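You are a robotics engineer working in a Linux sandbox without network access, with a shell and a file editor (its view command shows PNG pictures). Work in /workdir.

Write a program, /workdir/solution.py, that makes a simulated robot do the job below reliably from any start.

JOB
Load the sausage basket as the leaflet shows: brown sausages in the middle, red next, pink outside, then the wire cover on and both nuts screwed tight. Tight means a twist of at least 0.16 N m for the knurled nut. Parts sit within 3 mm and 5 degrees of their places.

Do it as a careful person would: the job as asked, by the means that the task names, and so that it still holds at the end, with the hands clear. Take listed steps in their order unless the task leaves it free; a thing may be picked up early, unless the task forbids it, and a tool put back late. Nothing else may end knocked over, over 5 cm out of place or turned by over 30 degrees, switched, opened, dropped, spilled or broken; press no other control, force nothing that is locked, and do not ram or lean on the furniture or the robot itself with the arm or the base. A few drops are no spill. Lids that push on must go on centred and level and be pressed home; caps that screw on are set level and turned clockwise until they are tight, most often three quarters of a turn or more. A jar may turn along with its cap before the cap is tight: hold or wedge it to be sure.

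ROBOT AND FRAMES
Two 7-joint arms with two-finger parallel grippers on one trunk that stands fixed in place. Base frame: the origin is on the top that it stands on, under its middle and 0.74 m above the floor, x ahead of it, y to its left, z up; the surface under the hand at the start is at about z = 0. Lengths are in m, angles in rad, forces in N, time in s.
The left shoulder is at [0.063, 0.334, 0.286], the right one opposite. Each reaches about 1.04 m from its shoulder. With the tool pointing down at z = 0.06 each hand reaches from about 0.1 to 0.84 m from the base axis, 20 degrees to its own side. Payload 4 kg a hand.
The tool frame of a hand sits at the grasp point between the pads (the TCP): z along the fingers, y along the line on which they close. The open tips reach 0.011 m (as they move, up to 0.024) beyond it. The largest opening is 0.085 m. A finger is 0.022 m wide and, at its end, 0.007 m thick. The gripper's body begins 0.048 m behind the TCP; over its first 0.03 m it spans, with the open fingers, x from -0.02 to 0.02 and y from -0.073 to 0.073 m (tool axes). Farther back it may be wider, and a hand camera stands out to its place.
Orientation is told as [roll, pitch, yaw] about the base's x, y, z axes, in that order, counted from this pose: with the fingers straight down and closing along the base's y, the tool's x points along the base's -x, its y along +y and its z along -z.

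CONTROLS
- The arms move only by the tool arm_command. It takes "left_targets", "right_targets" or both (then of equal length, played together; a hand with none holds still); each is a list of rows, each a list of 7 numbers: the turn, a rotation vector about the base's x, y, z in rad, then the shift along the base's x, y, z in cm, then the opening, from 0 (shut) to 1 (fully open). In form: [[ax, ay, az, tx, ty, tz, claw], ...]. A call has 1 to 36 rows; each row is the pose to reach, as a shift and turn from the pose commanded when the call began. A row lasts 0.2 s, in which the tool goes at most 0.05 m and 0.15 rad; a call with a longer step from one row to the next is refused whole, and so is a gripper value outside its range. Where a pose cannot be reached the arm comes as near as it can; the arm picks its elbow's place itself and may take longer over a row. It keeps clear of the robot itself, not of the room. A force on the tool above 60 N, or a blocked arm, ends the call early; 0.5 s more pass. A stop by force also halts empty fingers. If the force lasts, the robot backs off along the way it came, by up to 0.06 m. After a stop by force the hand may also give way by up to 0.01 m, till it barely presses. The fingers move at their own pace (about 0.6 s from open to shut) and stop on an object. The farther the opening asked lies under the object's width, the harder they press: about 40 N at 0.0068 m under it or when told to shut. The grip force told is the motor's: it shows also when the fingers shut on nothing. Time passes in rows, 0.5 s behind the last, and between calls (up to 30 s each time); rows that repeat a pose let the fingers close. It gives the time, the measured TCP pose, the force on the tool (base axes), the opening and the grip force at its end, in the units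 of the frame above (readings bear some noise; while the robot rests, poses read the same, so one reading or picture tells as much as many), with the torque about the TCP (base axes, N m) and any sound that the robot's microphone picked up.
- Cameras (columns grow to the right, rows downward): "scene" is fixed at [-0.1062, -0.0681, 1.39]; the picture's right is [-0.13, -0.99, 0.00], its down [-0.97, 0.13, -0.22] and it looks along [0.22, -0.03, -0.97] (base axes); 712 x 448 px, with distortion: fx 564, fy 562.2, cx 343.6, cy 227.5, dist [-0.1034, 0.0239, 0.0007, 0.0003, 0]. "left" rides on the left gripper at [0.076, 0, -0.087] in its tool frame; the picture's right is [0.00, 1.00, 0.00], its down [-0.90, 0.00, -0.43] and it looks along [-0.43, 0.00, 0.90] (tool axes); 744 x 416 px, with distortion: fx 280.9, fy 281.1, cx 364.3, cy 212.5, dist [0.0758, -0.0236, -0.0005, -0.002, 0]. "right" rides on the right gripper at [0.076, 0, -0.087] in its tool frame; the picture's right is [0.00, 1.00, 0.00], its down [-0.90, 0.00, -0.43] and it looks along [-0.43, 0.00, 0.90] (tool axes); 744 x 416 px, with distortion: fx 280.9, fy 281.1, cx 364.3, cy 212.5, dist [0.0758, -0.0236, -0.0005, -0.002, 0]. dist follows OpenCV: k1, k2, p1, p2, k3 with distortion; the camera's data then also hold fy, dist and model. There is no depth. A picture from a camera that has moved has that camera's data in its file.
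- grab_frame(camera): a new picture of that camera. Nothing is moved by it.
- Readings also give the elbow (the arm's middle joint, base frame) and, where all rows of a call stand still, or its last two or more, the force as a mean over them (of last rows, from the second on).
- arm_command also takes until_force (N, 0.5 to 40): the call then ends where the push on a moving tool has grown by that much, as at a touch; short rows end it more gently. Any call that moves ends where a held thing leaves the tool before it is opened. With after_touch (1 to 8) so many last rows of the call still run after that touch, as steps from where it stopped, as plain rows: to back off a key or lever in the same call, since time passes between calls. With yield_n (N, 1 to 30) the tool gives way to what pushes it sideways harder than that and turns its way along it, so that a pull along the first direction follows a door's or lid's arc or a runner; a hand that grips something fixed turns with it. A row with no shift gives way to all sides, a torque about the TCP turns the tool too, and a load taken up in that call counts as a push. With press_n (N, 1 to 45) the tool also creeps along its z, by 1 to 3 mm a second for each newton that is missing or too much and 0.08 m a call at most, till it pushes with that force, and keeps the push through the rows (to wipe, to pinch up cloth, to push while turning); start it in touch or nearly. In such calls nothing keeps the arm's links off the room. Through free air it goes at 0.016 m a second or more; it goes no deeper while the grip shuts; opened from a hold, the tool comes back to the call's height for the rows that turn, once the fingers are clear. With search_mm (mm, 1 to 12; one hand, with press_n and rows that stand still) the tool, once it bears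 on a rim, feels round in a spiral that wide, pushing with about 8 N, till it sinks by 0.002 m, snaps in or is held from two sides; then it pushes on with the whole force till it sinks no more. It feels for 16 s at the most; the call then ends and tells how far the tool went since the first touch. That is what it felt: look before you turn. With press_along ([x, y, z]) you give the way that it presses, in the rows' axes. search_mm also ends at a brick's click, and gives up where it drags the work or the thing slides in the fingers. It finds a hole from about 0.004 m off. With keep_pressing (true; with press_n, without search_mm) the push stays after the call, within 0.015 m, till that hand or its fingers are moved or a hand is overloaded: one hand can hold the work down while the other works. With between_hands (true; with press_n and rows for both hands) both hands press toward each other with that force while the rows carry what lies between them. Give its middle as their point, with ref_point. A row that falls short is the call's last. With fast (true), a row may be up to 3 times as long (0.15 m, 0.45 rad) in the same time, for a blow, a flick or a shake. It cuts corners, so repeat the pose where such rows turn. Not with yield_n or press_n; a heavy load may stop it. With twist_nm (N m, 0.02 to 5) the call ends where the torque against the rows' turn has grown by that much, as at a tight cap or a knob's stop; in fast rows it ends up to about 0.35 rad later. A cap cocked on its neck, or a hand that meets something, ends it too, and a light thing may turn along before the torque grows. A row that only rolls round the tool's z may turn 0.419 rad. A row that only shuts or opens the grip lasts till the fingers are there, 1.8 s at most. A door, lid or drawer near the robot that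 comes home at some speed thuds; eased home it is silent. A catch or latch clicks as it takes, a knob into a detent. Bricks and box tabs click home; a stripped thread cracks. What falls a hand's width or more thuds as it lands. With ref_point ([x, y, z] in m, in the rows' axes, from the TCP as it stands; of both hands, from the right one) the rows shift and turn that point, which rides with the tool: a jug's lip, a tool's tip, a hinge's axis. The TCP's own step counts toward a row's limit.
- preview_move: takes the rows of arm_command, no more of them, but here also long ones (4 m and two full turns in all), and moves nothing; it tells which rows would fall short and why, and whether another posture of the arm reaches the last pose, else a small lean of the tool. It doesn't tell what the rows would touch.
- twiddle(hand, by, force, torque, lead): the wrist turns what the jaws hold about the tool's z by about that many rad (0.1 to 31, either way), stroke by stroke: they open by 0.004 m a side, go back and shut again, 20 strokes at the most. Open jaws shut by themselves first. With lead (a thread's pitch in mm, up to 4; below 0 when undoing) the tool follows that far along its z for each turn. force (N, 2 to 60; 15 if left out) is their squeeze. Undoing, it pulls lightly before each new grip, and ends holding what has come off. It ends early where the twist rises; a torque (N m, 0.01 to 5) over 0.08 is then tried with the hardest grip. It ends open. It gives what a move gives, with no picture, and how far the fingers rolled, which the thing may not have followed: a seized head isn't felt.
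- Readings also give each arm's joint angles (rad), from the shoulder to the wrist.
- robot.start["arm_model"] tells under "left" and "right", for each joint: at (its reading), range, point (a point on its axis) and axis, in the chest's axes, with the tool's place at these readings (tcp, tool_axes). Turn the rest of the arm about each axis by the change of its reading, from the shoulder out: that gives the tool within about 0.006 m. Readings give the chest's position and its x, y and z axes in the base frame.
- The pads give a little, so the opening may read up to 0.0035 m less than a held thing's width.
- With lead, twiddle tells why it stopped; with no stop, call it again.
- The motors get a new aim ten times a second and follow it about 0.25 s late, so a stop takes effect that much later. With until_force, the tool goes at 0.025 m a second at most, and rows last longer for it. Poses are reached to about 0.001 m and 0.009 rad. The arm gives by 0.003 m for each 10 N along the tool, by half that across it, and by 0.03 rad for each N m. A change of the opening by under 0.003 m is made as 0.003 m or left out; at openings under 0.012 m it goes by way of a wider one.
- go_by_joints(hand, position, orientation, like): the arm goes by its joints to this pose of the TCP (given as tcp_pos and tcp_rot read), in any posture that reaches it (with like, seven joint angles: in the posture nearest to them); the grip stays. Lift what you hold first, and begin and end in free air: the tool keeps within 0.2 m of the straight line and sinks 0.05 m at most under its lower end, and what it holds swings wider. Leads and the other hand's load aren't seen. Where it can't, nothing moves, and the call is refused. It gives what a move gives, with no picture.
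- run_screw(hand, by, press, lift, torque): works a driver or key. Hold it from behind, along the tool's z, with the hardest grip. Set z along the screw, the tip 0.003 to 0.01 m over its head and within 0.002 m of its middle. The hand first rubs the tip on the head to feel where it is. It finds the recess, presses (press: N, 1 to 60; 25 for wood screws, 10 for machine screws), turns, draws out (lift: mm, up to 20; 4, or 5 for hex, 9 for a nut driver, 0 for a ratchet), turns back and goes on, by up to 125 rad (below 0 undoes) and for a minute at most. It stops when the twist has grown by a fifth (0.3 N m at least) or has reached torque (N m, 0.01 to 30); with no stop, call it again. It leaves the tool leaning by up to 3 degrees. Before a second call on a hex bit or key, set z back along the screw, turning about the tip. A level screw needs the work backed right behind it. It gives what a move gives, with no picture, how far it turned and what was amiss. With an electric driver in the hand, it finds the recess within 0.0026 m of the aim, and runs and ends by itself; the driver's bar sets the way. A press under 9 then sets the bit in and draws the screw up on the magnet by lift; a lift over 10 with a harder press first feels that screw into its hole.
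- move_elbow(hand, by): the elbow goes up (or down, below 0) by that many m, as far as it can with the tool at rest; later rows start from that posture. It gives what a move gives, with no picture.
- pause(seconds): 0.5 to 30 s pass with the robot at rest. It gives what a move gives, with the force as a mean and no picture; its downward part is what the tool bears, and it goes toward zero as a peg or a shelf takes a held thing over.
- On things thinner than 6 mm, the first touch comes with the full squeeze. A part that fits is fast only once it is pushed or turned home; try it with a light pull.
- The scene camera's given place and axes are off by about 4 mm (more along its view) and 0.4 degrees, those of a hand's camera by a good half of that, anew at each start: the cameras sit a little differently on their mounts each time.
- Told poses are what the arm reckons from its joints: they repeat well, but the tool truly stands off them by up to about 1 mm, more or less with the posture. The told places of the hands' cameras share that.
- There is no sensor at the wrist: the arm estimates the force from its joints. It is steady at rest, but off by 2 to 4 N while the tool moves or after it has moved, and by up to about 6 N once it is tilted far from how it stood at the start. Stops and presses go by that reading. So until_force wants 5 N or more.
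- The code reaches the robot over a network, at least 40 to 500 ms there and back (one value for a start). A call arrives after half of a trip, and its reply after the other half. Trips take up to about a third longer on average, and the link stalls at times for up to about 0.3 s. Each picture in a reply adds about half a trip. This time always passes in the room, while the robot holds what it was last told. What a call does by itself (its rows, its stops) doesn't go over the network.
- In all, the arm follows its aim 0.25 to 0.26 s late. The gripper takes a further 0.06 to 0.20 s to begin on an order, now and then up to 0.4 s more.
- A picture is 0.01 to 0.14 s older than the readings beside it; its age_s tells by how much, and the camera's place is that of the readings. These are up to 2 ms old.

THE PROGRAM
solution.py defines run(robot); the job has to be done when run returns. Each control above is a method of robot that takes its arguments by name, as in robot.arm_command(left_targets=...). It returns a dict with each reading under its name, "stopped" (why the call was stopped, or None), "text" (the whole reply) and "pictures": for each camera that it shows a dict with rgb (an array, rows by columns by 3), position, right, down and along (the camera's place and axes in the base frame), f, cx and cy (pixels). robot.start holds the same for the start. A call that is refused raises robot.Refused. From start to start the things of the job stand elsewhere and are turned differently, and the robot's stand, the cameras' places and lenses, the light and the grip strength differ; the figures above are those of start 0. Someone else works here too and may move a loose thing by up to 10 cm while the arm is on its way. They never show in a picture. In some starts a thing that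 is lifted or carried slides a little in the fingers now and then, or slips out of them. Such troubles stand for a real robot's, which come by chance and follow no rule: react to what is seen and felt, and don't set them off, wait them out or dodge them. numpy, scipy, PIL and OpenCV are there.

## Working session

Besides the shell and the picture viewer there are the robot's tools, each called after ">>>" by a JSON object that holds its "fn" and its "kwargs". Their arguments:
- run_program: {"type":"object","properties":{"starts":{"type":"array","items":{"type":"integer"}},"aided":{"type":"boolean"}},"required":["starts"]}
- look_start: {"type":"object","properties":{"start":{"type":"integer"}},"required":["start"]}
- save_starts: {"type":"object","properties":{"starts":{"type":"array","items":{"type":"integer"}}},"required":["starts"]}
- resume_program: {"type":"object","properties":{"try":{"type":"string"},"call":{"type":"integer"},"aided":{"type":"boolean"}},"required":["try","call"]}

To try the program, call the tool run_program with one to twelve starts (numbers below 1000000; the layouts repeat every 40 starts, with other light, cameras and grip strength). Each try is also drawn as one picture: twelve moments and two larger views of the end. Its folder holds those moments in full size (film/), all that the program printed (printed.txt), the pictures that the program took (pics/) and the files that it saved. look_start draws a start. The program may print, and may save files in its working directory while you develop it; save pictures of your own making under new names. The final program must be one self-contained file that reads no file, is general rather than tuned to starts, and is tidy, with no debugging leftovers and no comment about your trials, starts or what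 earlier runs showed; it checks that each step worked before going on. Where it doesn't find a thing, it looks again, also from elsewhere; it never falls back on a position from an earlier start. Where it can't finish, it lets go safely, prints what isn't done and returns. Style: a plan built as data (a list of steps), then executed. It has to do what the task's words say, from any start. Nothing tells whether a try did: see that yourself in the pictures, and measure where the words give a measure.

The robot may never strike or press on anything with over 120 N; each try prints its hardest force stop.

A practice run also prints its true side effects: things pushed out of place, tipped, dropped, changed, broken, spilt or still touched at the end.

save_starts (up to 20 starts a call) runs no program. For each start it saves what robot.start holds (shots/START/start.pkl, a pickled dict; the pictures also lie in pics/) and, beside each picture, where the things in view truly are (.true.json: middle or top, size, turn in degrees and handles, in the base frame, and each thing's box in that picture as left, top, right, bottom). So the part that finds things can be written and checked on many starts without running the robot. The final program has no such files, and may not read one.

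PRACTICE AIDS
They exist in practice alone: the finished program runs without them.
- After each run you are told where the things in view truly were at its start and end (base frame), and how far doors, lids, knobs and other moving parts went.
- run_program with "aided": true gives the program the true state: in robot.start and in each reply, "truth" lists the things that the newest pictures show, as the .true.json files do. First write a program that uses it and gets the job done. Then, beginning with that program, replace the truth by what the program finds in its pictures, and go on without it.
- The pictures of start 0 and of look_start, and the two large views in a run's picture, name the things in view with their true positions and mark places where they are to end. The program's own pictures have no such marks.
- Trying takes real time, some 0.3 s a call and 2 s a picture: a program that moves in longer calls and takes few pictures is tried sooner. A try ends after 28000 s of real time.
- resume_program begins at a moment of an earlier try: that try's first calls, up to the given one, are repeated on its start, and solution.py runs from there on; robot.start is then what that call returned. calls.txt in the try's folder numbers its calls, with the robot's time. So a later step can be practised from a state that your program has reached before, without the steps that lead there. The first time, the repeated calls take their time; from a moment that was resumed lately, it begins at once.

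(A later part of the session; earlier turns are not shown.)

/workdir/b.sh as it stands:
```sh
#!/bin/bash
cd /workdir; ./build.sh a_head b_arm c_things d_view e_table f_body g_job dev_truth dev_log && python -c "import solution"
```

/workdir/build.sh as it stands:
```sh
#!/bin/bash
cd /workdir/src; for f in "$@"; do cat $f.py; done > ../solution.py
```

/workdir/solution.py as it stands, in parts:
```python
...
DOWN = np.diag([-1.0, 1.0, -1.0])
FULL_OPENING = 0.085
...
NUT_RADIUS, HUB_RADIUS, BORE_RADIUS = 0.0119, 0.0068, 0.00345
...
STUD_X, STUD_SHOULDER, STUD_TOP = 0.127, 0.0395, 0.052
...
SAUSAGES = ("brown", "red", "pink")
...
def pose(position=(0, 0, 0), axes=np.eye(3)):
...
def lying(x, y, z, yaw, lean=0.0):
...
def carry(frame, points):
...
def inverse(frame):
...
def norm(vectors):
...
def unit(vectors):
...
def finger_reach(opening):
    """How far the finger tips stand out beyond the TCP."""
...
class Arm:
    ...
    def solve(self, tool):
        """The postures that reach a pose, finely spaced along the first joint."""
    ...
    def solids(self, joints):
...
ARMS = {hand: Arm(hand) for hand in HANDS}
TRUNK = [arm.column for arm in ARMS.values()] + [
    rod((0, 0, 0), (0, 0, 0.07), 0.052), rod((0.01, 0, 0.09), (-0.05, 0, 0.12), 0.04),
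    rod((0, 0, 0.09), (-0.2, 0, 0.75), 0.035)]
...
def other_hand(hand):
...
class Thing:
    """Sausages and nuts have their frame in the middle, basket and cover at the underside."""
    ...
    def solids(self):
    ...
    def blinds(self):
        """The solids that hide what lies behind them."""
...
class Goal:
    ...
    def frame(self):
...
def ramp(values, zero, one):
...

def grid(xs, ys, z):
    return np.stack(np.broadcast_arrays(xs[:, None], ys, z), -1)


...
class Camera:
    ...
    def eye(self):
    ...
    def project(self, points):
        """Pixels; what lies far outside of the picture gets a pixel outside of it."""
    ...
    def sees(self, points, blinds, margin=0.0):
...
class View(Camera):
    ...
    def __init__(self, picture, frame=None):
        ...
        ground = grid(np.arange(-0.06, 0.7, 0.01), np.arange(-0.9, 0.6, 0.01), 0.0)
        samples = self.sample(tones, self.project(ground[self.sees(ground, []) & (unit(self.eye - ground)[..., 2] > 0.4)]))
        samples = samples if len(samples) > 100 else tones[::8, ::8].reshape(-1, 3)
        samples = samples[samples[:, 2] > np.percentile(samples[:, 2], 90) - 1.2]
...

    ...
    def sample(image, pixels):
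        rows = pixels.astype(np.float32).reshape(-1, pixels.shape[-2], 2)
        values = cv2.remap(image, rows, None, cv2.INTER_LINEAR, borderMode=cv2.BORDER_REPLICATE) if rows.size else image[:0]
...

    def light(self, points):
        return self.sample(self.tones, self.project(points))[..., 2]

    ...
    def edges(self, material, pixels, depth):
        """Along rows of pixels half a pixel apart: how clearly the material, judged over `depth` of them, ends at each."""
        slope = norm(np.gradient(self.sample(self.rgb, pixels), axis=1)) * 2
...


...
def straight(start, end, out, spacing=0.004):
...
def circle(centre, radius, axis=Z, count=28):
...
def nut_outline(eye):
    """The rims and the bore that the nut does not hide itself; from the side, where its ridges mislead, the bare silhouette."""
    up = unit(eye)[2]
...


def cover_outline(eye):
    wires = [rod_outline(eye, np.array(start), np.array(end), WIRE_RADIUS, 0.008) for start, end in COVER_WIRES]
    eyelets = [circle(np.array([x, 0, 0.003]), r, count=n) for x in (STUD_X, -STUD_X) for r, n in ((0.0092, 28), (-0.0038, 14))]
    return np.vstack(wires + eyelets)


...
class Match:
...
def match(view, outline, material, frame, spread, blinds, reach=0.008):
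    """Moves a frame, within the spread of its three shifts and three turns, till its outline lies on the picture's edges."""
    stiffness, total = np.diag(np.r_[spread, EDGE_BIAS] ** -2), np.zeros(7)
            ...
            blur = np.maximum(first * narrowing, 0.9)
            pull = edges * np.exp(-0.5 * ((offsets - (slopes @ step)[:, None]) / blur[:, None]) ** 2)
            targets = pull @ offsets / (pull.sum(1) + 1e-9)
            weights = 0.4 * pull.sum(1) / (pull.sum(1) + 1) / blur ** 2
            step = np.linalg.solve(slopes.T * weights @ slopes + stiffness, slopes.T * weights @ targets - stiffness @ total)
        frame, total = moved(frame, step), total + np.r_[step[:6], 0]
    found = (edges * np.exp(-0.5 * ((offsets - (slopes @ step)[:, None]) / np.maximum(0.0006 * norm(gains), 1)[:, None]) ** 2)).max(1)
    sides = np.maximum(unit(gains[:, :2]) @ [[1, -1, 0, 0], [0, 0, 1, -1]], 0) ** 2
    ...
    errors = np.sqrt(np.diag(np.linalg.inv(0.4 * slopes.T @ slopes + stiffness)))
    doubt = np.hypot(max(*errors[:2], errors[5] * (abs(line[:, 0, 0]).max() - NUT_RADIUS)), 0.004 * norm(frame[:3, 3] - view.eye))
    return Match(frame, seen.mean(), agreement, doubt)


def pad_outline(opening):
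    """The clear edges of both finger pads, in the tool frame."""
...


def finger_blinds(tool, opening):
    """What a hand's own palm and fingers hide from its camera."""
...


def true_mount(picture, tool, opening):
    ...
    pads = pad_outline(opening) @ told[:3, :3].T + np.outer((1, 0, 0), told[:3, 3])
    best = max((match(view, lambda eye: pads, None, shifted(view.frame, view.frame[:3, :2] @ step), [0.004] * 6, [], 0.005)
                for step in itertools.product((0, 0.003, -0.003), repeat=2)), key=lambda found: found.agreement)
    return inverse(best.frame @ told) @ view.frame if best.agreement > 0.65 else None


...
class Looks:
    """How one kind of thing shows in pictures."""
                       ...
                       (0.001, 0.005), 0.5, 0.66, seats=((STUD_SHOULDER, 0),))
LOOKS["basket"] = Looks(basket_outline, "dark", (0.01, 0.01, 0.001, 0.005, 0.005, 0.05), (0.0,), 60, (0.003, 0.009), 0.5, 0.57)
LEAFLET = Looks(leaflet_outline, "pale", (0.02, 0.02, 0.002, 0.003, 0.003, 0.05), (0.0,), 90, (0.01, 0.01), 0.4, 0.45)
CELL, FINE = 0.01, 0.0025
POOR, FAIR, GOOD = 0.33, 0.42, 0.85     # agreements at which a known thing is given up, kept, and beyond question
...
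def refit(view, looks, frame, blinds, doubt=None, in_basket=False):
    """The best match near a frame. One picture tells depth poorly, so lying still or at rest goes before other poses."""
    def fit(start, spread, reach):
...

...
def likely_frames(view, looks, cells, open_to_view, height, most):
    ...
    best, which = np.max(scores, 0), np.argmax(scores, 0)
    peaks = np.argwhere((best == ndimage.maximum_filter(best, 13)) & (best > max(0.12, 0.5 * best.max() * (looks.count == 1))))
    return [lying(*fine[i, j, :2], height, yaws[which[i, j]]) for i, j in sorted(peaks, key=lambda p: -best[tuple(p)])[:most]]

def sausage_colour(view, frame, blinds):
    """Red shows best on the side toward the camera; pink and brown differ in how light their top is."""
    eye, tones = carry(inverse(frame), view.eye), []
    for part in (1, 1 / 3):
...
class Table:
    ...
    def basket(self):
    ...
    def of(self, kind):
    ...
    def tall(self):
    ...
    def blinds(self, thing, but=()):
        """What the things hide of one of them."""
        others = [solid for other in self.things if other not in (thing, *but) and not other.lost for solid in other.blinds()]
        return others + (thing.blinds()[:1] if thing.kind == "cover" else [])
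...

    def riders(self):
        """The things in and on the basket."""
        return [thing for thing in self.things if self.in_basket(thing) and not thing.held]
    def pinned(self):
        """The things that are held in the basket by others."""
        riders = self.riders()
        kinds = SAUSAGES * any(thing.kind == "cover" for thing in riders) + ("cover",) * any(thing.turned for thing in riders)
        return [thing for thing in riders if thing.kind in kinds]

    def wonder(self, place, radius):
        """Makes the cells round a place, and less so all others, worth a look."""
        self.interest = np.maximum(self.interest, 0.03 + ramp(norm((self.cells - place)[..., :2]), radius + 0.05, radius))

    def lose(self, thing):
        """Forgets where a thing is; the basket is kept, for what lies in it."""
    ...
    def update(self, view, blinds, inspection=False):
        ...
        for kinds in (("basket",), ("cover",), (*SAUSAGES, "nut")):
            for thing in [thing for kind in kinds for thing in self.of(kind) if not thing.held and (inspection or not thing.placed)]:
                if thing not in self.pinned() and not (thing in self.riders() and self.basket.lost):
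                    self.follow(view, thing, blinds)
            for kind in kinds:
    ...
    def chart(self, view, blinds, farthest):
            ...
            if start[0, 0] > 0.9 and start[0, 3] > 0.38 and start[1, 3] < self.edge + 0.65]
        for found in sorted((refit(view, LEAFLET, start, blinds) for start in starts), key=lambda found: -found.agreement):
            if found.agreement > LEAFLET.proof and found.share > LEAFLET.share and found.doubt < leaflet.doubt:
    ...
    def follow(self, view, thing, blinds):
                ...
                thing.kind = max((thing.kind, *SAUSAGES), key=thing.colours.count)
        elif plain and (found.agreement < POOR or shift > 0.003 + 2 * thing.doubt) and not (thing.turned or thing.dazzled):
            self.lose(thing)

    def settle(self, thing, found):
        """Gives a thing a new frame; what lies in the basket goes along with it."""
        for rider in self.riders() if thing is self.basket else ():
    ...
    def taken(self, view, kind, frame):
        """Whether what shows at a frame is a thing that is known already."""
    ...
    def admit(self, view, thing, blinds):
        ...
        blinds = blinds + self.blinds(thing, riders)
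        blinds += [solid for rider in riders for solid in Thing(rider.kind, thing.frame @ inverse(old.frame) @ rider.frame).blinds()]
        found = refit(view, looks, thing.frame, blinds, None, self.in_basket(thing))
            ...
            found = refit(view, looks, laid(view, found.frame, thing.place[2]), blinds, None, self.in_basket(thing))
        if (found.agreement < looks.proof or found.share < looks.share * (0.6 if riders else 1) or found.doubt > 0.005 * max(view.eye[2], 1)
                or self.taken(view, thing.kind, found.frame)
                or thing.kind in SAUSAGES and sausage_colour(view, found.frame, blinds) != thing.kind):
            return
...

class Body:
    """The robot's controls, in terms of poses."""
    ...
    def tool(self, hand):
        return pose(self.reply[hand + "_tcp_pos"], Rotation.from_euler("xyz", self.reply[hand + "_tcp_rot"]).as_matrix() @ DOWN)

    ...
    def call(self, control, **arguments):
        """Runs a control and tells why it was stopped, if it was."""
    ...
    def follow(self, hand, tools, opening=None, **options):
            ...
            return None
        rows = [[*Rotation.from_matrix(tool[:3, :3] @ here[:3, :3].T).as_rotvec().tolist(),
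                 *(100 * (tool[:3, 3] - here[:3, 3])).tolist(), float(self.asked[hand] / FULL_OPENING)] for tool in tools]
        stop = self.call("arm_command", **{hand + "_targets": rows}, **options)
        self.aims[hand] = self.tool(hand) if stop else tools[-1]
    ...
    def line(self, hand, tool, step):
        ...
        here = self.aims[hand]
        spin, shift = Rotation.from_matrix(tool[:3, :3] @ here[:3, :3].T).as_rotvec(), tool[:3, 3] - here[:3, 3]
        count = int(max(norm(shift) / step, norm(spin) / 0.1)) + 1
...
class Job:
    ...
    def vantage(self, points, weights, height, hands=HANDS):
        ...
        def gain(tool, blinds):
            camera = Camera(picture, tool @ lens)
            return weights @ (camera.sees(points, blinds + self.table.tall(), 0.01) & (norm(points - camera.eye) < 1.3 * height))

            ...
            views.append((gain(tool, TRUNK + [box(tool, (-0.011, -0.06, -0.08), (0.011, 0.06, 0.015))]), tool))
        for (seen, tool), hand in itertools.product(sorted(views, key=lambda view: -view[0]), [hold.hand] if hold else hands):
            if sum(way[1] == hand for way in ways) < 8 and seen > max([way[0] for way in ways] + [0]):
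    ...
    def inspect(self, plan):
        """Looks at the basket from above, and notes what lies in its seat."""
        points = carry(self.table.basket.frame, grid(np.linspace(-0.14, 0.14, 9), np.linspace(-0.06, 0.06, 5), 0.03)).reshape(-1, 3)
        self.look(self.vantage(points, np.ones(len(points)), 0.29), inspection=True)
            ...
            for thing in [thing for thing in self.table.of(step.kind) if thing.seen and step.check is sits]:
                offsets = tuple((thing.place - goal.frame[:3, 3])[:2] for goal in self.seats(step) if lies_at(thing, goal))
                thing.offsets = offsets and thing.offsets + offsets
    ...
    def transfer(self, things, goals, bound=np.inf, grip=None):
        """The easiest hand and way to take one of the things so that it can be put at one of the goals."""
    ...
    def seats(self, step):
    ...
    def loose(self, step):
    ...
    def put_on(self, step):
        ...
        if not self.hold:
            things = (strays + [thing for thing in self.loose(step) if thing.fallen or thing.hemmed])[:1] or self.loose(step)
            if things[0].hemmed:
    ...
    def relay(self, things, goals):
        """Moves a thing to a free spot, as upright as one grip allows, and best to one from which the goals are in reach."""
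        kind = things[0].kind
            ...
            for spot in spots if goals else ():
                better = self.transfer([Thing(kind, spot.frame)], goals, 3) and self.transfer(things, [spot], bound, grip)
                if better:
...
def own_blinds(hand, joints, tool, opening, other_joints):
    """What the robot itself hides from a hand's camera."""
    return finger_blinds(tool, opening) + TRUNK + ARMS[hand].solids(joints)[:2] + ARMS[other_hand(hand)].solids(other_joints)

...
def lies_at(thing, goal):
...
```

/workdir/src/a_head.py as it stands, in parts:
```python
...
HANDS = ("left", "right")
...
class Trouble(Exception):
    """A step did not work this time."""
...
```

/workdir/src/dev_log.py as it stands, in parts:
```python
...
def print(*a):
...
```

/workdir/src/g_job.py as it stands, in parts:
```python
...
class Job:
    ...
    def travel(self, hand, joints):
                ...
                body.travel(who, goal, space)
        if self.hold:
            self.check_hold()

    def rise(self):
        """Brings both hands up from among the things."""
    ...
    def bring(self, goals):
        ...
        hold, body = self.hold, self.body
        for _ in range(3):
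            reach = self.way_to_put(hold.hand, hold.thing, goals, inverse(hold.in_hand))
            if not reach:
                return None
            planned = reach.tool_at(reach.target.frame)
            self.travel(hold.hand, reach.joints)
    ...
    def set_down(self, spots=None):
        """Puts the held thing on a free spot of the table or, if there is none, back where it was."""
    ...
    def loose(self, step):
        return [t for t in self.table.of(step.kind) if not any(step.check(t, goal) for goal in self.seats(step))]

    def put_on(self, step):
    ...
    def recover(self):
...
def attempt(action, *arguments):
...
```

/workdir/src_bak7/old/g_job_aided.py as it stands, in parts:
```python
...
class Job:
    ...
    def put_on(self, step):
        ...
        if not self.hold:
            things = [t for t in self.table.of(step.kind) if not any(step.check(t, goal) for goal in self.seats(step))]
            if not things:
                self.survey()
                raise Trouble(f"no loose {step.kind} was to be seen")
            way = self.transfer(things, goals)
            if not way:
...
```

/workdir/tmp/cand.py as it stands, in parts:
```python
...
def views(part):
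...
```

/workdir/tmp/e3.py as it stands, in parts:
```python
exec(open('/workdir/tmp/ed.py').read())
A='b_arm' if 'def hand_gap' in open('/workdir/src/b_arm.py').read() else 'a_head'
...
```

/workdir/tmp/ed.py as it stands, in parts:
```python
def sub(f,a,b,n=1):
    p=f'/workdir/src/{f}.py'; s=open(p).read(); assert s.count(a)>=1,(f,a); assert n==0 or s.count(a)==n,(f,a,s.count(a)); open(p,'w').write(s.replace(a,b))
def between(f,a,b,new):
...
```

```bash
cd /workdir; export OMP_NUM_THREADS=1; cat > tmp/tidy.py <<'E'
exec(open('/workdir/tmp/ed.py').read())
_sub=sub
def sub(f,a,b):
    try: _sub(f,a,b)
    except AssertionError as e: print('MISS',str(e)[:150])
sub('d_view','''        samples = self.sample(tones, self.project(ground[self.sees(ground, []) & (unit(self.eye - ground)[..., 2] > 0.4)]))
''','''        ground = ground[self.sees(ground, []) & (unit(self.eye - ground)[..., 2] > 0.4)]
        samples = self.sample(tones, self.project(ground))
''')
between('d_view','        rows = pixels.astype(np.float32)','\n    def light','''        shape = pixels.shape[:-1] + image.shape[2:]
        if not pixels.size:
            return np.zeros(shape)
        rows = pixels.astype(np.float32).reshape(-1, pixels.shape[-2], 2)
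        return cv2.remap(image, rows, None, cv2.INTER_LINEAR, borderMode=cv2.BORDER_REPLICATE).reshape(shape)
''')
def line(f,start,new):
    p=f'/workdir/src/{f}.py'; L=open(p).read().split('\n'); I=[i for i,l in enumerate(L) if l.strip().startswith(start)]
    if len(I)!=1: print('MISS',f,start,len(I)); return
    L[I[0]]=new; open(p,'w').write('\n'.join(L))
line('d_view','"""Along rows of pixels','        """Along rows of points half a pixel apart: how clearly the material, judged over `depth`, ends at each."""')
line('d_view','"""The rims and the bore','    """The rims and the bore that show; from the side, where the ridges mislead, the bare silhouette."""')
line('d_view','eyelets = [','''    eyelets = [circle(np.array([x, 0, 0.003]), radius, count=count)
               for x in (STUD_X, -STUD_X) for radius, count in ((0.0092, 28), (-0.0038, 14))]''')
line('d_view','"""Moves a frame, within','    """Moves a frame, within the spread of its three shifts and three turns, till its outline lies on edges."""')
line('d_view','pull = edges','            pull = edges * bells(offsets, slopes @ step, blur)')
line('d_view','weights = 0.4','            weighted = slopes.T * 0.4 * pull.sum(1) / (pull.sum(1) + 1) / blur ** 2')
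line('d_view','step = np.linalg.solve','            step = np.linalg.solve(weighted @ slopes + stiffness, weighted @ targets - stiffness @ total)')
line('d_view','found = (edges','    found = (edges * bells(offsets, slopes @ step, np.maximum(0.0006 * norm(gains), 1))).max(1)')
sub('d_view','def grid(xs, ys, z):','''def bells(values, middles, widths):
    """A row of weights for the values round each of the middles."""
    return np.exp(-0.5 * ((values - middles[:, None]) / widths[:, None]) ** 2)


def grid(xs, ys, z):''')
line('d_view','doubt = np.hypot','    error = max(*errors[:2], errors[5] * (abs(line[:, 0, 0]).max() - NUT_RADIUS))')
line('d_view','return Match(frame, seen','    return Match(frame, seen.mean(), agreement, np.hypot(error, 0.004 * norm(frame[:3, 3] - view.eye)))')
between('d_view','def pad_outline(opening):','def finger_blinds','''PAD_EDGES = (   # from, to (in mm from the middle of a pad's tip) and the way out
    ((-11, 0, -6), (-11, 0, -34), -X), ((4, 0, 0), (-4, 0, 0), Z), ((11, 1, -3), (11, 6, -3), Z),
    ((11, 2, -37.5), (11, 6, -37.5), -Z), ((11, 7, -5), (11, 7, -35), Y), ((11, 1.5, -5), (11, 1.5, -35), -Y))


def pad_outline(opening):
    """The clear edges of both finger pads, in the tool frame."""
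    tip = 0, opening / 2, finger_reach(opening)
    return np.vstack([straight(*(np.array([start, end]) / 1000 + tip) * mirror, out * mirror, 0.002)
                      for mirror in ((1, 1, 1), (1, -1, 1)) for start, end, out in PAD_EDGES])


''')
between('d_view','    best = max((match(view, lambda eye: pads','    return inverse(best','''    starts = [view.frame @ pose((x, y, 0)) for x, y in itertools.product((0, 0.003, -0.003), repeat=2)]
    best = max((match(view, lambda eye: pads, None, start, [0.004] * 6, [], 0.005) for start in starts),
               key=lambda found: found.agreement)
''')
line('e_table','LOOKS["basket"] =','''LOOKS["basket"] = Looks(basket_outline, "dark", (0.01, 0.01, 0.001, 0.005, 0.005, 0.05), (0.0,), 60,
                        (0.003, 0.009), 0.5, 0.57)''')
line('e_table','"""The best match near a frame.','    """The best match near a frame. One picture tells depth poorly, so unmoved or resting poses go first."""')
between('e_table','    peaks = np.argwhere','\n\ndef sausage_colour','''    least = max(0.12, 0.5 * best.max() * (looks.count == 1))
    peaks = np.argwhere((best == ndimage.maximum_filter(best, 13)) & (best > least))
    peaks = sorted(peaks, key=lambda peak: -best[tuple(peak)])[:most]
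    return [lying(*fine[i, j, :2], height, yaws[which[i, j]]) for i, j in peaks]
''')
between('e_table','        others = [solid for other in self.things if other not','\n    def riders','''        others = [other for other in self.things if other not in (thing, *but) and not other.lost]
        handle = thing.blinds()[:1] if thing.kind == "cover" else []
        return [solid for other in others for solid in other.blinds()] + handle

    def in_basket(self, thing):
        if thing.kind == "basket" or not self.basket:
            return False
        return (abs(carry(inverse(self.basket.frame), thing.place)) < (0.14, 0.05, 0.07)).all()
''')
between('e_table','        kinds = SAUSAGES * any','\n    def wonder','''        covered, screwed_on = any(thing.kind == "cover" for thing in riders), any(thing.turned for thing in riders)
        return [thing for thing in riders if covered and thing.kind in SAUSAGES or screwed_on and thing.kind == "cover"]
''')
line('e_table','self.interest = np.maximum','''        near = ramp(norm((self.cells - place)[..., :2]), radius + 0.05, radius)
        self.interest = np.maximum(self.interest, 0.03 + near)''')
between('e_table','            for thing in [thing for kind in kinds','                    self.follow','''            for thing in [thing for kind in kinds for thing in self.of(kind)]:
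                if not (thing.held or thing.placed and not inspection or thing in self.pinned()
                        or thing in self.riders() and self.basket.lost):
''')
line('e_table','for found in sorted((refit','''        matches = [refit(view, LEAFLET, start, blinds) for start in starts]
        for found in sorted(matches, key=lambda found: -found.agreement):''')
between('e_table','        elif plain and (found','\n    def settle','''        elif plain and (found.agreement < POOR or shift > 0.003 + 2 * thing.doubt):
            if not (thing.turned or thing.dazzled):
                self.lose(thing)
''')
line('e_table','blinds += [solid for rider','''        for rider in riders:
            blinds += Thing(rider.kind, thing.frame @ inverse(old.frame) @ rider.frame).blinds()''')
between('e_table','        if (found.agreement < looks.proof or','                or thing.kind in SAUSAGES and sausage_colour','''        if (found.agreement < looks.proof or found.share < looks.share * (0.6 if riders else 1)
                or found.doubt > 0.005 * max(view.eye[2], 1) or self.taken(view, thing.kind, found.frame)
''')
line('f_body','return pose(self.reply[hand','''        axes = Rotation.from_euler("xyz", self.reply[hand + "_tcp_rot"]).as_matrix() @ DOWN
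        return pose(self.reply[hand + "_tcp_pos"], axes)''')
between('f_body','        rows = [[','        stop = self.call("arm_command"','''        rows = [np.r_[spin, 100 * shift, self.asked[hand] / FULL_OPENING].tolist()
                for spin, shift in (change(here, tool) for tool in tools)]
''')
line('f_body','spin, shift = Rotation','        spin, shift = change(here, tool)')
sub('f_body','class Body:','''def change(start, end):
    """The rotation vector and the shift from one pose to another, in the base's axes."""
    return Rotation.from_matrix(end[:3, :3] @ start[:3, :3].T).as_rotvec(), end[:3, 3] - start[:3, 3]


class Body:''')
line('g_job','return weights @ (camera','''            near = norm(points - camera.eye) < 1.3 * height
            return weights @ (near & camera.sees(points, blinds + self.table.tall(), 0.01))''')
line('g_job','for (seen, tool), hand in','''        views.sort(key=lambda view: -view[0])
        for (seen, tool), hand in itertools.product(views, [hold.hand] if hold else hands):''')
line('g_job','points = carry(self.table.basket.frame, grid','''        top = grid(np.linspace(-0.14, 0.14, 9), np.linspace(-0.06, 0.06, 5), 0.03).reshape(-1, 3)
        points = carry(self.table.basket.frame, top)''')
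line('g_job','offsets = tuple((thing.place','''                seats = [goal for goal in self.seats(step) if lies_at(thing, goal)]
                offsets = tuple((thing.place - goal.frame[:3, 3])[:2] for goal in seats)''')
line('g_job','things = (strays +','''            awkward = [thing for thing in self.loose(step) if thing.fallen or thing.hemmed]
            things = (strays + awkward)[:1] or self.loose(step)''')
line('g_job','"""Moves a thing to a free spot','        """Moves a thing to a free spot, as upright as one grip allows; best to one within reach of the goals."""')
line('g_job','better = self.transfer(','''                onward = self.transfer([Thing(kind, spot.frame)], goals, 3)
                better = onward and self.transfer(things, [spot], bound, grip)''')
line('g_job','return finger_blinds(tool, opening) + TRUNK','''    arms = ARMS[hand].solids(joints)[:2] + ARMS[other_hand(hand)].solids(other_joints)
    return finger_blinds(tool, opening) + TRUNK + arms''')
for f in 'a_head b_arm c_things d_view e_table f_body g_job'.split():
    p=f'/workdir/src/{f}.py'; s=open(p).read().strip('\n')+'\n'; open(p,'w').write(s if f=='a_head' else '\n\n'+s)
E
python tmp/tidy.py; ./build.sh a_head b_arm c_things d_view e_table f_body g_job; awk 'length>120' solution.py; python -c "import solution"; grep -c '' solution.py; python - <<'E'
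import re
s=open('/workdir/solution.py').read(); print(len(re.findall(r'\n\n\n\n',s)), len(re.findall(r'[ \t]+\n',s)))
E
# same results as before the tidy-up?
cat > tmp/same.py <<'E'
import sys,types,pickle,numpy as np
def load(d):
    m=types.ModuleType(d); sys.modules[d]=m; exec(''.join(open(f'/workdir/{d}/{f}.py').read() for f in 'a_head b_arm c_things d_view e_table f_body g_job'.split()),m.__dict__); return m
A,B=load('src_bak7'),load('src')
for n in (3,17,24):
    st=pickle.load(open(f'/workdir/shots/{n}/start.pkl','rb')); R=types.SimpleNamespace(start=st)
    a,b=A.Job(R),B.Job(R)
    print([t.kind for t in a.table.things],[t.kind for t in b.table.things],max([abs(x.frame-y.frame).max() for x,y in zip(a.table.things,b.table.things)]+[0]),abs(a.mounts['left']-b.mounts['left']).max())
E
python tmp/same.py
```

```text
1795
0 0
['cover', 'red', 'nut', 'brown'] ['cover', 'red', 'nut', 'brown'] 0.0017011275538699744 1.0557527074794848e-14
['basket', 'cover', 'pink', 'nut'] ['basket', 'cover', 'pink', 'nut'] 0.002010794731315657 7.917874255553015e-15
['cover', 'brown', 'red', 'pink'] ['cover', 'brown', 'red', 'pink'] 0.0019371612529942813 8.440730753234149e-15
```

```bash
cd /workdir; export OMP_NUM_THREADS=1; python - <<'E'
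exec(open('/workdir/tmp/ed.py').read())
sub('g_job','''        return [t for t in self.table.of(step.kind) if not any(step.check(t, goal) for goal in self.seats(step))]
''','''        things = [t for t in self.table.of(step.kind) if not any(step.check(t, goal) for goal in self.seats(step))]
        if not things:
            raise Trouble(f"no {step.kind} is left to see to")
        return things
''')
sub('g_job','''        if self.hold:
            self.set_down()
        for hand in HANDS:
''','''        for _ in range(3):
            if self.hold and not attempt(self.set_down):
                self.recover()
        for hand in HANDS:
''')
E
./b.sh
```

```text
(no output)
```

>>> {"fn": "run_program", "kwargs": {"starts": [80,82,84,88,93,103,108,110,112,113,114,115], "aided": true}}

```text
start 80: the program ran to its end; ended at 980 s after 387 calls; force stops 0; side effects: none; picture: runs/037_start80/film.png
truly, at the start (base frame, m): sausage basket middle [0.245, -0.111, 0.026], turned -94.0 degrees; pork sausage middle [0.338, 0.205, 0.016], turned 81.0 degrees; chorizo sausage middle [0.125, 0.166, 0.019], turned 85.0 degrees; beef sausage middle [0.229, 0.14, 0.02], turned 11.0 degrees; beef sausage middle [0.305, -0.39, 0.02], turned 1.0 degrees; chorizo sausage middle [0.245, -0.386, 0.02], turned -4.0 degrees; pork sausage middle [0.169, -0.361, 0.02], turned 177.0 degrees; wire cover middle [0.416, -0.137, 0.022], turned -82.0 degrees; knurled nut middle [0.391, 0.118, 0.008], turned 122.0 degrees; knurled nut middle [0.418, -0.34, 0.008], turned -72.0 degrees; leaflet middle [0.607, -0.143, 0.133], turned -93.0 degrees; courgette slice middle [0.406, 0.278, 0.022], turned -130.0 degrees; meat board middle [0.245, -0.386, 0.004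], turned -94.0 degrees; corn wheel middle [0.33, 0.278, 0.023], turned 110.0 degrees; meat board middle [0.229, 0.14, 0.004], turned -79.0 degrees
truly, at the end (base frame, m): sausage basket middle [0.244, -0.111, 0.026], turned -94.0 degrees; pork sausage middle [0.25, -0.017, 0.026], turned -94.0 degrees; chorizo sausage middle [0.248, -0.054, 0.026], turned 86.0 degrees; beef sausage middle [0.246, -0.093, 0.026], turned 86.0 degrees; beef sausage middle [0.244, -0.131, 0.026], turned -93.0 degrees; chorizo sausage middle [0.242, -0.168, 0.026], turned -95.0 degrees; pork sausage middle [0.24, -0.207, 0.026], turned 87.0 degrees; wire cover middle [0.244, -0.111, 0.061], turned -94.0 degrees; knurled nut middle [0.253, 0.016, 0.051], turned 72.0 degrees; knurled nut middle [0.236, -0.238, 0.051], turned -142.0 degrees
[356s] the hand did not come to its pose
[980s] looks 59 cpu 104

start 82: the program ran to its end; ended at 893 s after 372 calls; force stops 0; side effects: none; picture: runs/037_start82/film.png
truly, at the start (base frame, m): sausage basket middle [0.225, -0.014, 0.026], turned -91.0 degrees; pork sausage middle [0.414, 0.245, 0.017], turned 86.0 degrees; chorizo sausage middle [0.198, 0.209, 0.018], turned 81.0 degrees; beef sausage middle [0.301, 0.244, 0.02], turned 0.0 degrees; beef sausage middle [0.305, -0.294, 0.02], turned 5.0 degrees; chorizo sausage middle [0.245, -0.294, 0.02], turned 0.0 degrees; pork sausage middle [0.022, -0.16, 0.012], turned 28.0 degrees; wire cover middle [0.365, -0.02, 0.022], turned -90.0 degrees; knurled nut middle [0.128, 0.155, 0.008], turned 21.0 degrees; knurled nut middle [0.254, -0.188, 0.008], turned -179.0 degrees; leaflet middle [0.541, -0.034, 0.133], turned -92.0 degrees; meat board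 middle [0.301, 0.244, 0.004], turned -90.0 degrees; meat board middle [0.245, -0.294, 0.004], turned -90.0 degrees; courgette slice middle [0.356, 0.378, 0.022], turned -130.0 degrees; corn wheel middle [0.28, 0.378, 0.023], turned 110.0 degrees; corn wheel middle [0.356, 0.453, 0.023], turned -170.0 degrees
truly, at the end (base frame, m): sausage basket middle [0.225, -0.014, 0.026], turned -91.0 degrees; pork sausage middle [0.226, 0.081, 0.026], turned 89.0 degrees; chorizo sausage middle [0.223, -0.07, 0.026], turned -91.0 degrees; beef sausage middle [0.225, 0.005, 0.026], turned 89.0 degrees; beef sausage middle [0.224, -0.033, 0.026], turned -91.0 degrees; chorizo sausage middle [0.224, 0.042, 0.026], turned -91.0 degrees; pork sausage middle [0.222, -0.109, 0.026], turned 89.0 degrees; wire cover middle [0.225, -0.013, 0.061], turned -91.0 degrees; knurled nut middle [0.226, 0.113, 0.051], turned -4.0 degrees; knurled nut middle [0.223, -0.141, 0.051], turned 157.0 degrees
[178s] the red is not where it was
[893s] looks 59 cpu 103

start 84: the program ran to its end; ended at 983 s after 416 calls; force stops 0; side effects: none; picture: runs/037_start84/film.png
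truly, at the start (base frame, m): sausage basket middle [0.211, -0.408, 0.026], turned -95.0 degrees; pork sausage middle [0.288, -0.114, 0.016], turned -83.0 degrees; chorizo sausage middle [0.051, -0.156, 0.017], turned 60.0 degrees; beef sausage middle [0.163, -0.167, 0.02], turned 4.0 degrees; beef sausage middle [0.217, -0.656, 0.02], turned -1.0 degrees; chorizo sausage middle [0.157, -0.649, 0.02], turned -6.0 degrees; pork sausage middle [0.07, -0.662, 0.02], turned 6.0 degrees; wire cover middle [0.364, -0.45, 0.022], turned -89.0 degrees; knurled nut middle [0.407, -0.253, 0.008], turned -48.0 degrees; knurled nut middle [0.052, -0.406, 0.008], turned 168.0 degrees; courgette slice middle [0.356, -0.022, 0.022], turned -130.0 degrees; corn wheel middle [0.356, 0.053, 0.023], turned -170.0 degrees; corn wheel middle [0.28, -0.022, 0.023], turned 110.0 degrees; onion slice middle [0.28, 0.053, 0.02], turned 70.0 degrees; onion slice middle [0.356, 0.128, 0.02], turned 150.0 degrees; vegetable board middle [0.28, 0.053, 0.004], turned -90.0 degrees
truly, at the end (base frame, m): sausage basket middle [0.211, -0.408, 0.026], turned -95.0 degrees; pork sausage middle [0.203, -0.502, 0.026], turned -95.0 degrees; chorizo sausage middle [0.213, -0.35, 0.026], turned 85.0 degrees; beef sausage middle [0.209, -0.426, 0.026], turned -95.0 degrees; beef sausage middle [0.213, -0.389, 0.026], turned -95.0 degrees; chorizo sausage middle [0.207, -0.464, 0.026], turned -95.0 degrees; pork sausage middle [0.219, -0.314, 0.026], turned -95.0 degrees; wire cover middle [0.21, -0.407, 0.061], turned -94.0 degrees; knurled nut middle [0.221, -0.281, 0.051], turned -130.0 degrees; knurled nut middle [0.201, -0.534, 0.051], turned -100.0 degrees
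[321s] relay pink
[341s] set_down pink
[983s] looks 60 cpu 105

start 88: the program ran to its end; ended at 1105 s after 468 calls; force stops 0; side effects: none; picture: runs/037_start88/film.png
truly, at the start (base frame, m): sausage basket middle [0.198, -0.27, 0.026], turned -92.0 degrees; pork sausage middle [0.283, -0.05, 0.02], turned 177.0 degrees; chorizo sausage middle [0.167, 0.011, 0.02], turned 17.0 degrees; beef sausage middle [0.235, -0.032, 0.02], turned 0.0 degrees; beef sausage middle [0.292, -0.543, 0.02], turned 6.0 degrees; chorizo sausage middle [0.232, -0.544, 0.02], turned 1.0 degrees; pork sausage middle [0.164, -0.516, 0.02], turned -155.0 degrees; wire cover middle [0.395, -0.193, 0.022], turned -90.0 degrees; knurled nut middle [0.369, 0.024, 0.008], turned 2.0 degrees; knurled nut middle [0.394, -0.417, 0.008], turned 156.0 degrees; leaflet middle [0.562, -0.296, 0.133], turned -89.0 degrees; meat board middle [0.232, -0.544, 0.004], turned -89.0 degrees; corn wheel middle [0.28, 0.128, 0.023], turned 110.0 degrees; meat board middle [0.235, -0.032, 0.004], turned -90.0 degrees
truly, at the end (base frame, m): sausage basket middle [0.198, -0.27, 0.026], turned -92.0 degrees; pork sausage middle [0.202, -0.176, 0.026], turned -92.0 degrees; chorizo sausage middle [0.201, -0.213, 0.026], turned 88.0 degrees; beef sausage middle [0.2, -0.251, 0.026], turned 88.0 degrees; beef sausage middle [0.196, -0.29, 0.026], turned -92.0 degrees; chorizo sausage middle [0.196, -0.328, 0.026], turned -92.0 degrees; pork sausage middle [0.194, -0.365, 0.026], turned -92.0 degrees; wire cover middle [0.197, -0.271, 0.061], turned -92.0 degrees; knurled nut middle [0.203, -0.143, 0.051], turned -12.0 degrees; knurled nut middle [0.193, -0.397,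 0.051], turned 106.0 degrees
[393s] relay pink
[420s] set_down pink
[551s] stopped in row 5 (left hand): the held thing left the tool; the commanded pose is now the measured one
[552s] the nut is not in the fingers
[1105s] looks 67 cpu 149

start 93: the program ran to its end; ended at 995 s after 389 calls; force stops 0; side effects: none; picture: runs/037_start93/film.png
truly, at the start (base frame, m): sausage basket middle [0.223, -0.462, 0.026], turned -82.0 degrees; pork sausage middle [0.412, -0.218, 0.012], turned -168.0 degrees; chorizo sausage middle [0.204, -0.169, 0.02], turned 38.0 degrees; beef sausage middle [0.28, -0.215, 0.02], turned 0.0 degrees; beef sausage middle [0.267, -0.735, 0.02], turned -5.0 degrees; chorizo sausage middle [0.208, -0.725, 0.02], turned -10.0 degrees; pork sausage middle [0.131, -0.683, 0.02], turned 145.0 degrees; wire cover middle [0.397, -0.535, 0.022], turned -90.0 degrees; knurled nut middle [0.457, -0.216, 0.008], turned 69.0 degrees; knurled nut middle [0.424, -0.737, 0.008], turned 34.0 degrees; courgette slice middle [0.406, -0.072, 0.022], turned -130.0 degrees; corn wheel middle [0.406, 0.003, 0.023], turned -170.0 degrees; meat board middle [0.208, -0.725, 0.004], turned -100.0 degrees; corn wheel middle [0.33, -0.072, 0.023], turned 110.0 degrees; onion slice middle [0.33, 0.003, 0.02], turned 70.0 degrees; onion slice middle [0.406, 0.078, 0.02], turned 150.0 degrees
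truly, at the end (base frame, m): 
[328s] go_by_joints was refused: it found no way there; nothing moved
[328s] go_by_joints was refused: it found no way there; nothing moved
[328s] go_by_joints was refused: it found no way there; nothing moved
[334s] go_by_joints was refused: it found no way there; nothing moved
[995s] looks 57 cpu 186

start 103: the program ran to its end; ended at 1067 s after 437 calls; force stops 0; side effects: none; picture: runs/037_start103/film.png
truly, at the start (base frame, m): sausage basket middle [0.221, -0.265, 0.026], turned -96.0 degrees; pork sausage middle [0.427, 0.013, 0.012], turned -104.0 degrees; chorizo sausage middle [0.136, 0.086, 0.016], turned -14.0 degrees; beef sausage middle [0.217, -0.006, 0.02], turned 3.0 degrees; beef sausage middle [0.449, -0.448, 0.012], turned -113.0 degrees; chorizo sausage middle [0.294, -0.538, 0.02], turned 88.0 degrees; pork sausage middle [0.028, -0.488, 0.012], turned -170.0 degrees; wire cover middle [0.37, -0.253, 0.022], turned -91.0 degrees; knurled nut middle [0.403, -0.066, 0.008], turned 73.0 degrees; knurled nut middle [0.469, -0.55, 0.008], turned 147.0 degrees; leaflet middle [0.614, -0.27, 0.133], turned -90.0 degrees; meat board middle [0.285, -0.508, 0.004], turned -90.0 degrees; courgette slice middle [0.406, 0.128, 0.022], turned -130.0 degrees; corn wheel middle [0.33, 0.128, 0.023], turned 110.0 degrees; corn wheel middle [0.406, 0.203, 0.023], turned -170.0 degrees; meat board middle [0.217, -0.006, 0.004], turned -87.0 degrees
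truly, at the end (base frame, m): sausage basket middle [0.221, -0.264, 0.026], turned -96.0 degrees; pork sausage middle [0.231, -0.171, 0.026], turned 84.0 degrees; chorizo sausage middle [0.226, -0.208, 0.026], turned 84.0 degrees; beef sausage middle [0.222, -0.246, 0.026], turned 84.0 degrees; beef sausage middle [0.219, -0.283, 0.026], turned -96.0 degrees; chorizo sausage middle [0.214, -0.321, 0.026], turned 84.0 degrees; pork sausage middle [0.21, -0.358, 0.026], turned 84.0 degrees; wire cover middle [0.221, -0.265, 0.061], turned -96.0 degrees; knurled nut middle [0.234, -0.138, 0.051], turned 53.0 degrees; knurled nut middle [0.207, -0.391, 0.051], turned 33.0 degrees
[380s] relay pink
[387s] no clear way for the arm
[390s] relay pink
[432s] set_down pink
[432s] no clear way for the arm
[1067s] looks 57 cpu 100

start 108: the program ran to its end; ended at 877 s after 354 calls; force stops 0; side effects: none; picture: runs/037_start108/film.png
truly, at the start (base frame, m): sausage basket middle [0.238, -0.075, 0.026], turned -81.0 degrees; pork sausage middle [0.358, 0.197, 0.012], turned -5.0 degrees; chorizo sausage middle [0.09, 0.21, 0.018], turned 98.0 degrees; beef sausage middle [0.194, 0.179, 0.02], turned -4.0 degrees; beef sausage middle [0.329, -0.333, 0.02], turned 9.0 degrees; chorizo sausage middle [0.27, -0.337, 0.02], turned 4.0 degrees; pork sausage middle [0.21, -0.34, 0.02], turned -1.0 degrees; wire cover middle [0.441, -0.063, 0.022], turned -90.0 degrees; knurled nut middle [0.485, 0.219, 0.008], turned 38.0 degrees; knurled nut middle [0.403, -0.248, 0.008], turned 55.0 degrees; leaflet middle [0.614, -0.07, 0.133], turned -90.0 degrees; meat board middle [0.27, -0.337, 0.004], turned -86.0 degrees; courgette slice middle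 [0.406, 0.328, 0.022], turned -130.0 degrees; corn wheel middle [0.33, 0.328, 0.023], turned 110.0 degrees; meat board middle [0.194, 0.179, 0.004], turned -94.0 degrees; onion slice middle [0.254, 0.328, 0.02], turned -10.0 degrees
truly, at the end (base frame, m): sausage basket middle [0.238, -0.075, 0.026], turned -81.0 degrees; pork sausage middle [0.223, 0.018, 0.026], turned 100.0 degrees; chorizo sausage middle [0.228, -0.019, 0.026], turned 99.0 degrees; beef sausage middle [0.236, -0.055, 0.026], turned 99.0 degrees; beef sausage middle [0.242, -0.094, 0.026], turned -81.0 degrees; chorizo sausage middle [0.248, -0.132, 0.026], turned -81.0 degrees; pork sausage middle [0.254, -0.168, 0.026], turned -81.0 degrees; wire cover middle [0.238, -0.076, 0.061], turned -81.0 degrees; knurled nut middle [0.217, 0.05, 0.051], turned -50.0 degrees; knurled nut middle [0.259, -0.2, 0.051], turned 34.0 degrees
[877s] looks 55 cpu 83

start 110: the program ran to its end; ended at 955 s after 380 calls; force stops 0; side effects: none; picture: runs/037_start110/film.png
truly, at the start (base frame, m): sausage basket middle [0.265, -0.457, 0.026], turned -87.0 degrees; pork sausage middle [0.399, -0.184, 0.02], turned 39.0 degrees; chorizo sausage middle [0.114, -0.198, 0.012], turned -22.0 degrees; beef sausage middle [0.333, -0.213, 0.02], turned 3.0 degrees; beef sausage middle [0.243, -0.713, 0.02], turned 3.0 degrees; chorizo sausage middle [0.443, -0.753, 0.012], turned -93.0 degrees; pork sausage middle [0.064, -0.652, 0.016], turned -107.0 degrees; wire cover middle [0.411, -0.46, 0.022], turned -90.0 degrees; knurled nut middle [0.478, -0.175, 0.008], turned -156.0 degrees; knurled nut middle [0.424, -0.693, 0.008], turned -121.0 degrees; meat board middle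 [0.183, -0.711, 0.004], turned -92.0 degrees; corn wheel middle [0.406, 0.003, 0.023], turned -170.0 degrees; corn wheel middle [0.33, -0.072, 0.023], turned 110.0 degrees; courgette slice middle [0.406, -0.072, 0.022], turned -130.0 degrees; onion slice middle [0.33, 0.003, 0.02], turned 70.0 degrees; vegetable board middle [0.33, 0.003, 0.004], turned -90.0 degrees
truly, at the end (base frame, m): sausage basket middle [0.266, -0.457, 0.026], turned -87.0 degrees; pork sausage middle [0.27, -0.552, 0.026], turned -87.0 degrees; chorizo sausage middle [0.268, -0.515, 0.026], turned -87.0 degrees; beef sausage middle [0.268, -0.476, 0.026], turned -87.0 degrees; beef sausage middle [0.264, -0.437, 0.026], turned -87.0 degrees; chorizo sausage middle [0.263, -0.401, 0.026], turned 93.0 degrees; pork sausage middle [0.262, -0.362, 0.026], turned -87.0 degrees; wire cover middle [0.266, -0.457, 0.061], turned -87.0 degrees; knurled nut middle [0.26, -0.33, 0.051], turned 121.0 degrees; knurled nut middle [0.271, -0.584, 0.051], turned -51.0 degrees
[326s] the pink is not where it was
[955s] looks 63 cpu 129

start 112: the program ran to its end; ended at 1170 s after 434 calls; force stops 0; side effects: none; picture: runs/037_start112/film.png
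truly, at the start (base frame, m): sausage basket middle [0.267, -0.059, 0.026], turned -91.0 degrees; pork sausage middle [0.253, 0.167, 0.02], turned -7.0 degrees; chorizo sausage middle [0.091, 0.205, 0.018], turned 54.0 degrees; beef sausage middle [0.193, 0.169, 0.02], turned -2.0 degrees; beef sausage middle [0.447, -0.285, 0.012], turned -130.0 degrees; chorizo sausage middle [0.265, -0.329, 0.02], turned 9.0 degrees; pork sausage middle [0.175, -0.306, 0.02], turned 42.0 degrees; wire cover middle [0.41, 0.001, 0.022], turned -89.0 degrees; knurled nut middle [0.49, 0.196, 0.008], turned -142.0 degrees; knurled nut middle [0.131, -0.09, 0.008], turned -179.0 degrees; leaflet middle [0.61, -0.083, 0.133], turned -91.0 degrees; meat board middle [0.265, -0.329, 0.004], turned -81.0 degrees; courgette slice middle [0.406, 0.328, 0.022], turned -130.0 degrees
truly, at the end (base frame, m): sausage basket middle [0.267, -0.059, 0.026], turned -90.0 degrees; pork sausage middle [0.266, 0.035, 0.026], turned 90.0 degrees; chorizo sausage middle [0.265, -0.002, 0.026], turned -90.0 degrees; beef sausage middle [0.267, -0.041, 0.026], turned 90.0 degrees; beef sausage middle [0.266, -0.077, 0.026], turned -90.0 degrees; chorizo sausage middle [0.266, -0.116, 0.026], turned 90.0 degrees; pork sausage middle [0.266, -0.153, 0.026], turned 90.0 degrees; wire cover middle [0.267, -0.06, 0.061], turned -90.0 degrees; knurled nut middle [0.267, -0.186, 0.051], turned 54.0 degrees; knurled nut middle [0.267, 0.068, 0.051], turned -138.0 degrees
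[416s] the pink is not where it was
[1170s] looks 77 cpu 113

start 113: the program ran to its end; ended at 917 s after 360 calls; force stops 0; side effects: none; picture: runs/037_start113/film.png
truly, at the start (base frame, m): sausage basket middle [0.278, -0.133, 0.026], turned -91.0 degrees; pork sausage middle [0.469, 0.086, 0.012], turned -74.0 degrees; chorizo sausage middle [0.175, 0.16, 0.02], turned 13.0 degrees; beef sausage middle [0.256, 0.111, 0.02], turned 2.0 degrees; beef sausage middle [0.336, -0.369, 0.02], turned 7.0 degrees; chorizo sausage middle [0.276, -0.371, 0.02], turned 2.0 degrees; pork sausage middle [0.105, -0.171, 0.012], turned 19.0 degrees; wire cover middle [0.415, -0.12, 0.022], turned -90.0 degrees; knurled nut middle [0.447, 0.206, 0.008], turned 145.0 degrees; knurled nut middle [0.433, -0.378, 0.008], turned 164.0 degrees; courgette slice middle [0.406, 0.278, 0.022], turned -130.0 degrees; meat board middle [0.256, 0.111, 0.004], turned -88.0 degrees; leaflet middle [0.598, -0.18, 0.133], turned -88.0 degrees; corn wheel middle [0.33, 0.278, 0.023], turned 110.0 degrees; meat board middle [0.276, -0.371, 0.004], turned -88.0 degrees; corn wheel middle [0.406, 0.353, 0.023], turned -170.0 degrees
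truly, at the end (base frame, m): sausage basket middle [0.278, -0.133, 0.026], turned -92.0 degrees; pork sausage middle [0.282, -0.039, 0.026], turned -92.0 degrees; chorizo sausage middle [0.28, -0.077, 0.026], turned 88.0 degrees; beef sausage middle [0.277, -0.114, 0.026], turned -92.0 degrees; beef sausage middle [0.278, -0.152, 0.026], turned -92.0 degrees; chorizo sausage middle [0.276, -0.191, 0.026], turned -91.0 degrees; pork sausage middle [0.276, -0.228, 0.026], turned -92.0 degrees; wire cover middle [0.278, -0.134, 0.061], turned -91.0 degrees; knurled nut middle [0.281, -0.006, 0.051], turned 41.0 degrees; knurled nut middle [0.274, -0.26, 0.051], turned 118.0 degrees
[130s] stopped in row 5 (left hand): the held thing left the tool; the commanded pose is now the measured one
[131s] the brown is not in the fingers
[917s] looks 58 cpu 95

start 114: the program ran to its end; ended at 967 s after 410 calls; force stops 0; side effects: none; picture: runs/037_start114/film.png
truly, at the start (base frame, m): sausage basket middle [0.26, -0.07, 0.026], turned -90.0 degrees; pork sausage middle [0.364, 0.177, 0.02], turned -11.0 degrees; chorizo sausage middle [0.193, 0.231, 0.016], turned 128.0 degrees; beef sausage middle [0.305, 0.183, 0.02], turned -6.0 degrees; beef sausage middle [0.345, -0.308, 0.02], turned 5.0 degrees; chorizo sausage middle [0.522, -0.328, 0.012], turned -94.0 degrees; pork sausage middle [0.198, -0.3, 0.02], turned 55.0 degrees; wire cover middle [0.403, -0.063, 0.022], turned -87.0 degrees; knurled nut middle [0.527, 0.223, 0.008], turned -83.0 degrees; knurled nut middle [0.069, -0.2, 0.008], turned 171.0 degrees; leaflet middle [0.579, -0.037, 0.133], turned -90.0 degrees; meat board middle [0.285, -0.308, 0.004], turned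 -90.0 degrees; meat board middle [0.305, 0.183, 0.004], turned -96.0 degrees; courgette slice middle [0.406, 0.328, 0.022], turned -130.0 degrees; corn wheel middle [0.33, 0.328, 0.023], turned 110.0 degrees
truly, at the end (base frame, m): sausage basket middle [0.26, -0.07, 0.026], turned -90.0 degrees; pork sausage middle [0.26, 0.025, 0.026], turned -90.0 degrees; chorizo sausage middle [0.26, -0.126, 0.026], turned -90.0 degrees; beef sausage middle [0.261, -0.051, 0.026], turned 90.0 degrees; beef sausage middle [0.261, -0.089, 0.026], turned -90.0 degrees; chorizo sausage middle [0.259, -0.013, 0.026], turned -90.0 degrees; pork sausage middle [0.259, -0.164, 0.026], turned 90.0 degrees; wire cover middle [0.26, -0.071, 0.061], turned -90.0 degrees; knurled nut middle [0.261, 0.057, 0.051], turned -151.0 degrees; knurled nut middle [0.26, -0.197, 0.051], turned 175.0 degrees
[274s] the red is not where it was
[966s] looks 72 cpu 134

start 115: the program ran to its end; ended at 944 s after 401 calls; force stops 0; side effects: none; picture: runs/037_start115/film.png
truly, at the start (base frame, m): sausage basket middle [0.27, -0.471, 0.026], turned -90.0 degrees; pork sausage middle [0.351, -0.215, 0.02], turned -24.0 degrees; chorizo sausage middle [0.163, -0.24, 0.019], turned 73.0 degrees; beef sausage middle [0.262, -0.236, 0.02], turned 2.0 degrees; beef sausage middle [0.46, -0.742, 0.012], turned 89.0 degrees; chorizo sausage middle [0.315, -0.727, 0.02], turned -10.0 degrees; pork sausage middle [0.125, -0.679, 0.012], turned 16.0 degrees; wire cover middle [0.442, -0.461, 0.022], turned -91.0 degrees; knurled nut middle [0.419, -0.196, 0.008], turned 118.0 degrees; knurled nut middle [0.078, -0.436, 0.008], turned -23.0 degrees; courgette slice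 middle [0.406, -0.072, 0.022], turned -130.0 degrees; corn wheel middle [0.406, 0.003, 0.023], turned -170.0 degrees; corn wheel middle [0.33, -0.072, 0.023], turned 110.0 degrees; onion slice middle [0.33, 0.003, 0.02], turned 70.0 degrees; onion slice middle [0.406, 0.078, 0.02], turned 150.0 degrees; vegetable board middle [0.33, 0.003, 0.004], turned -90.0 degrees
truly, at the end (base frame, m): sausage basket middle [0.269, -0.472, 0.026], turned -90.0 degrees; pork sausage middle [0.269, -0.566, 0.026], turned -90.0 degrees; chorizo sausage middle [0.269, -0.415, 0.026], turned 90.0 degrees; beef sausage middle [0.269, -0.491, 0.026], turned -90.0 degrees; beef sausage middle [0.27, -0.452, 0.026], turned -90.0 degrees; chorizo sausage middle [0.27, -0.53, 0.026], turned 90.0 degrees; pork sausage middle [0.269, -0.378, 0.026], turned -90.0 degrees; wire cover middle [0.269, -0.471, 0.061], turned -90.0 degrees; knurled nut middle [0.269, -0.599, 0.051], turned 68.0 degrees; knurled nut middle [0.269, -0.345, 0.051], turned -32.0 degrees
[218s] the red is not where it was
[301s] go_by_joints was refused: it found no way there; nothing moved
[301s] go_by_joints was refused: it found no way there; nothing moved
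[944s] looks 63 cpu 114
```

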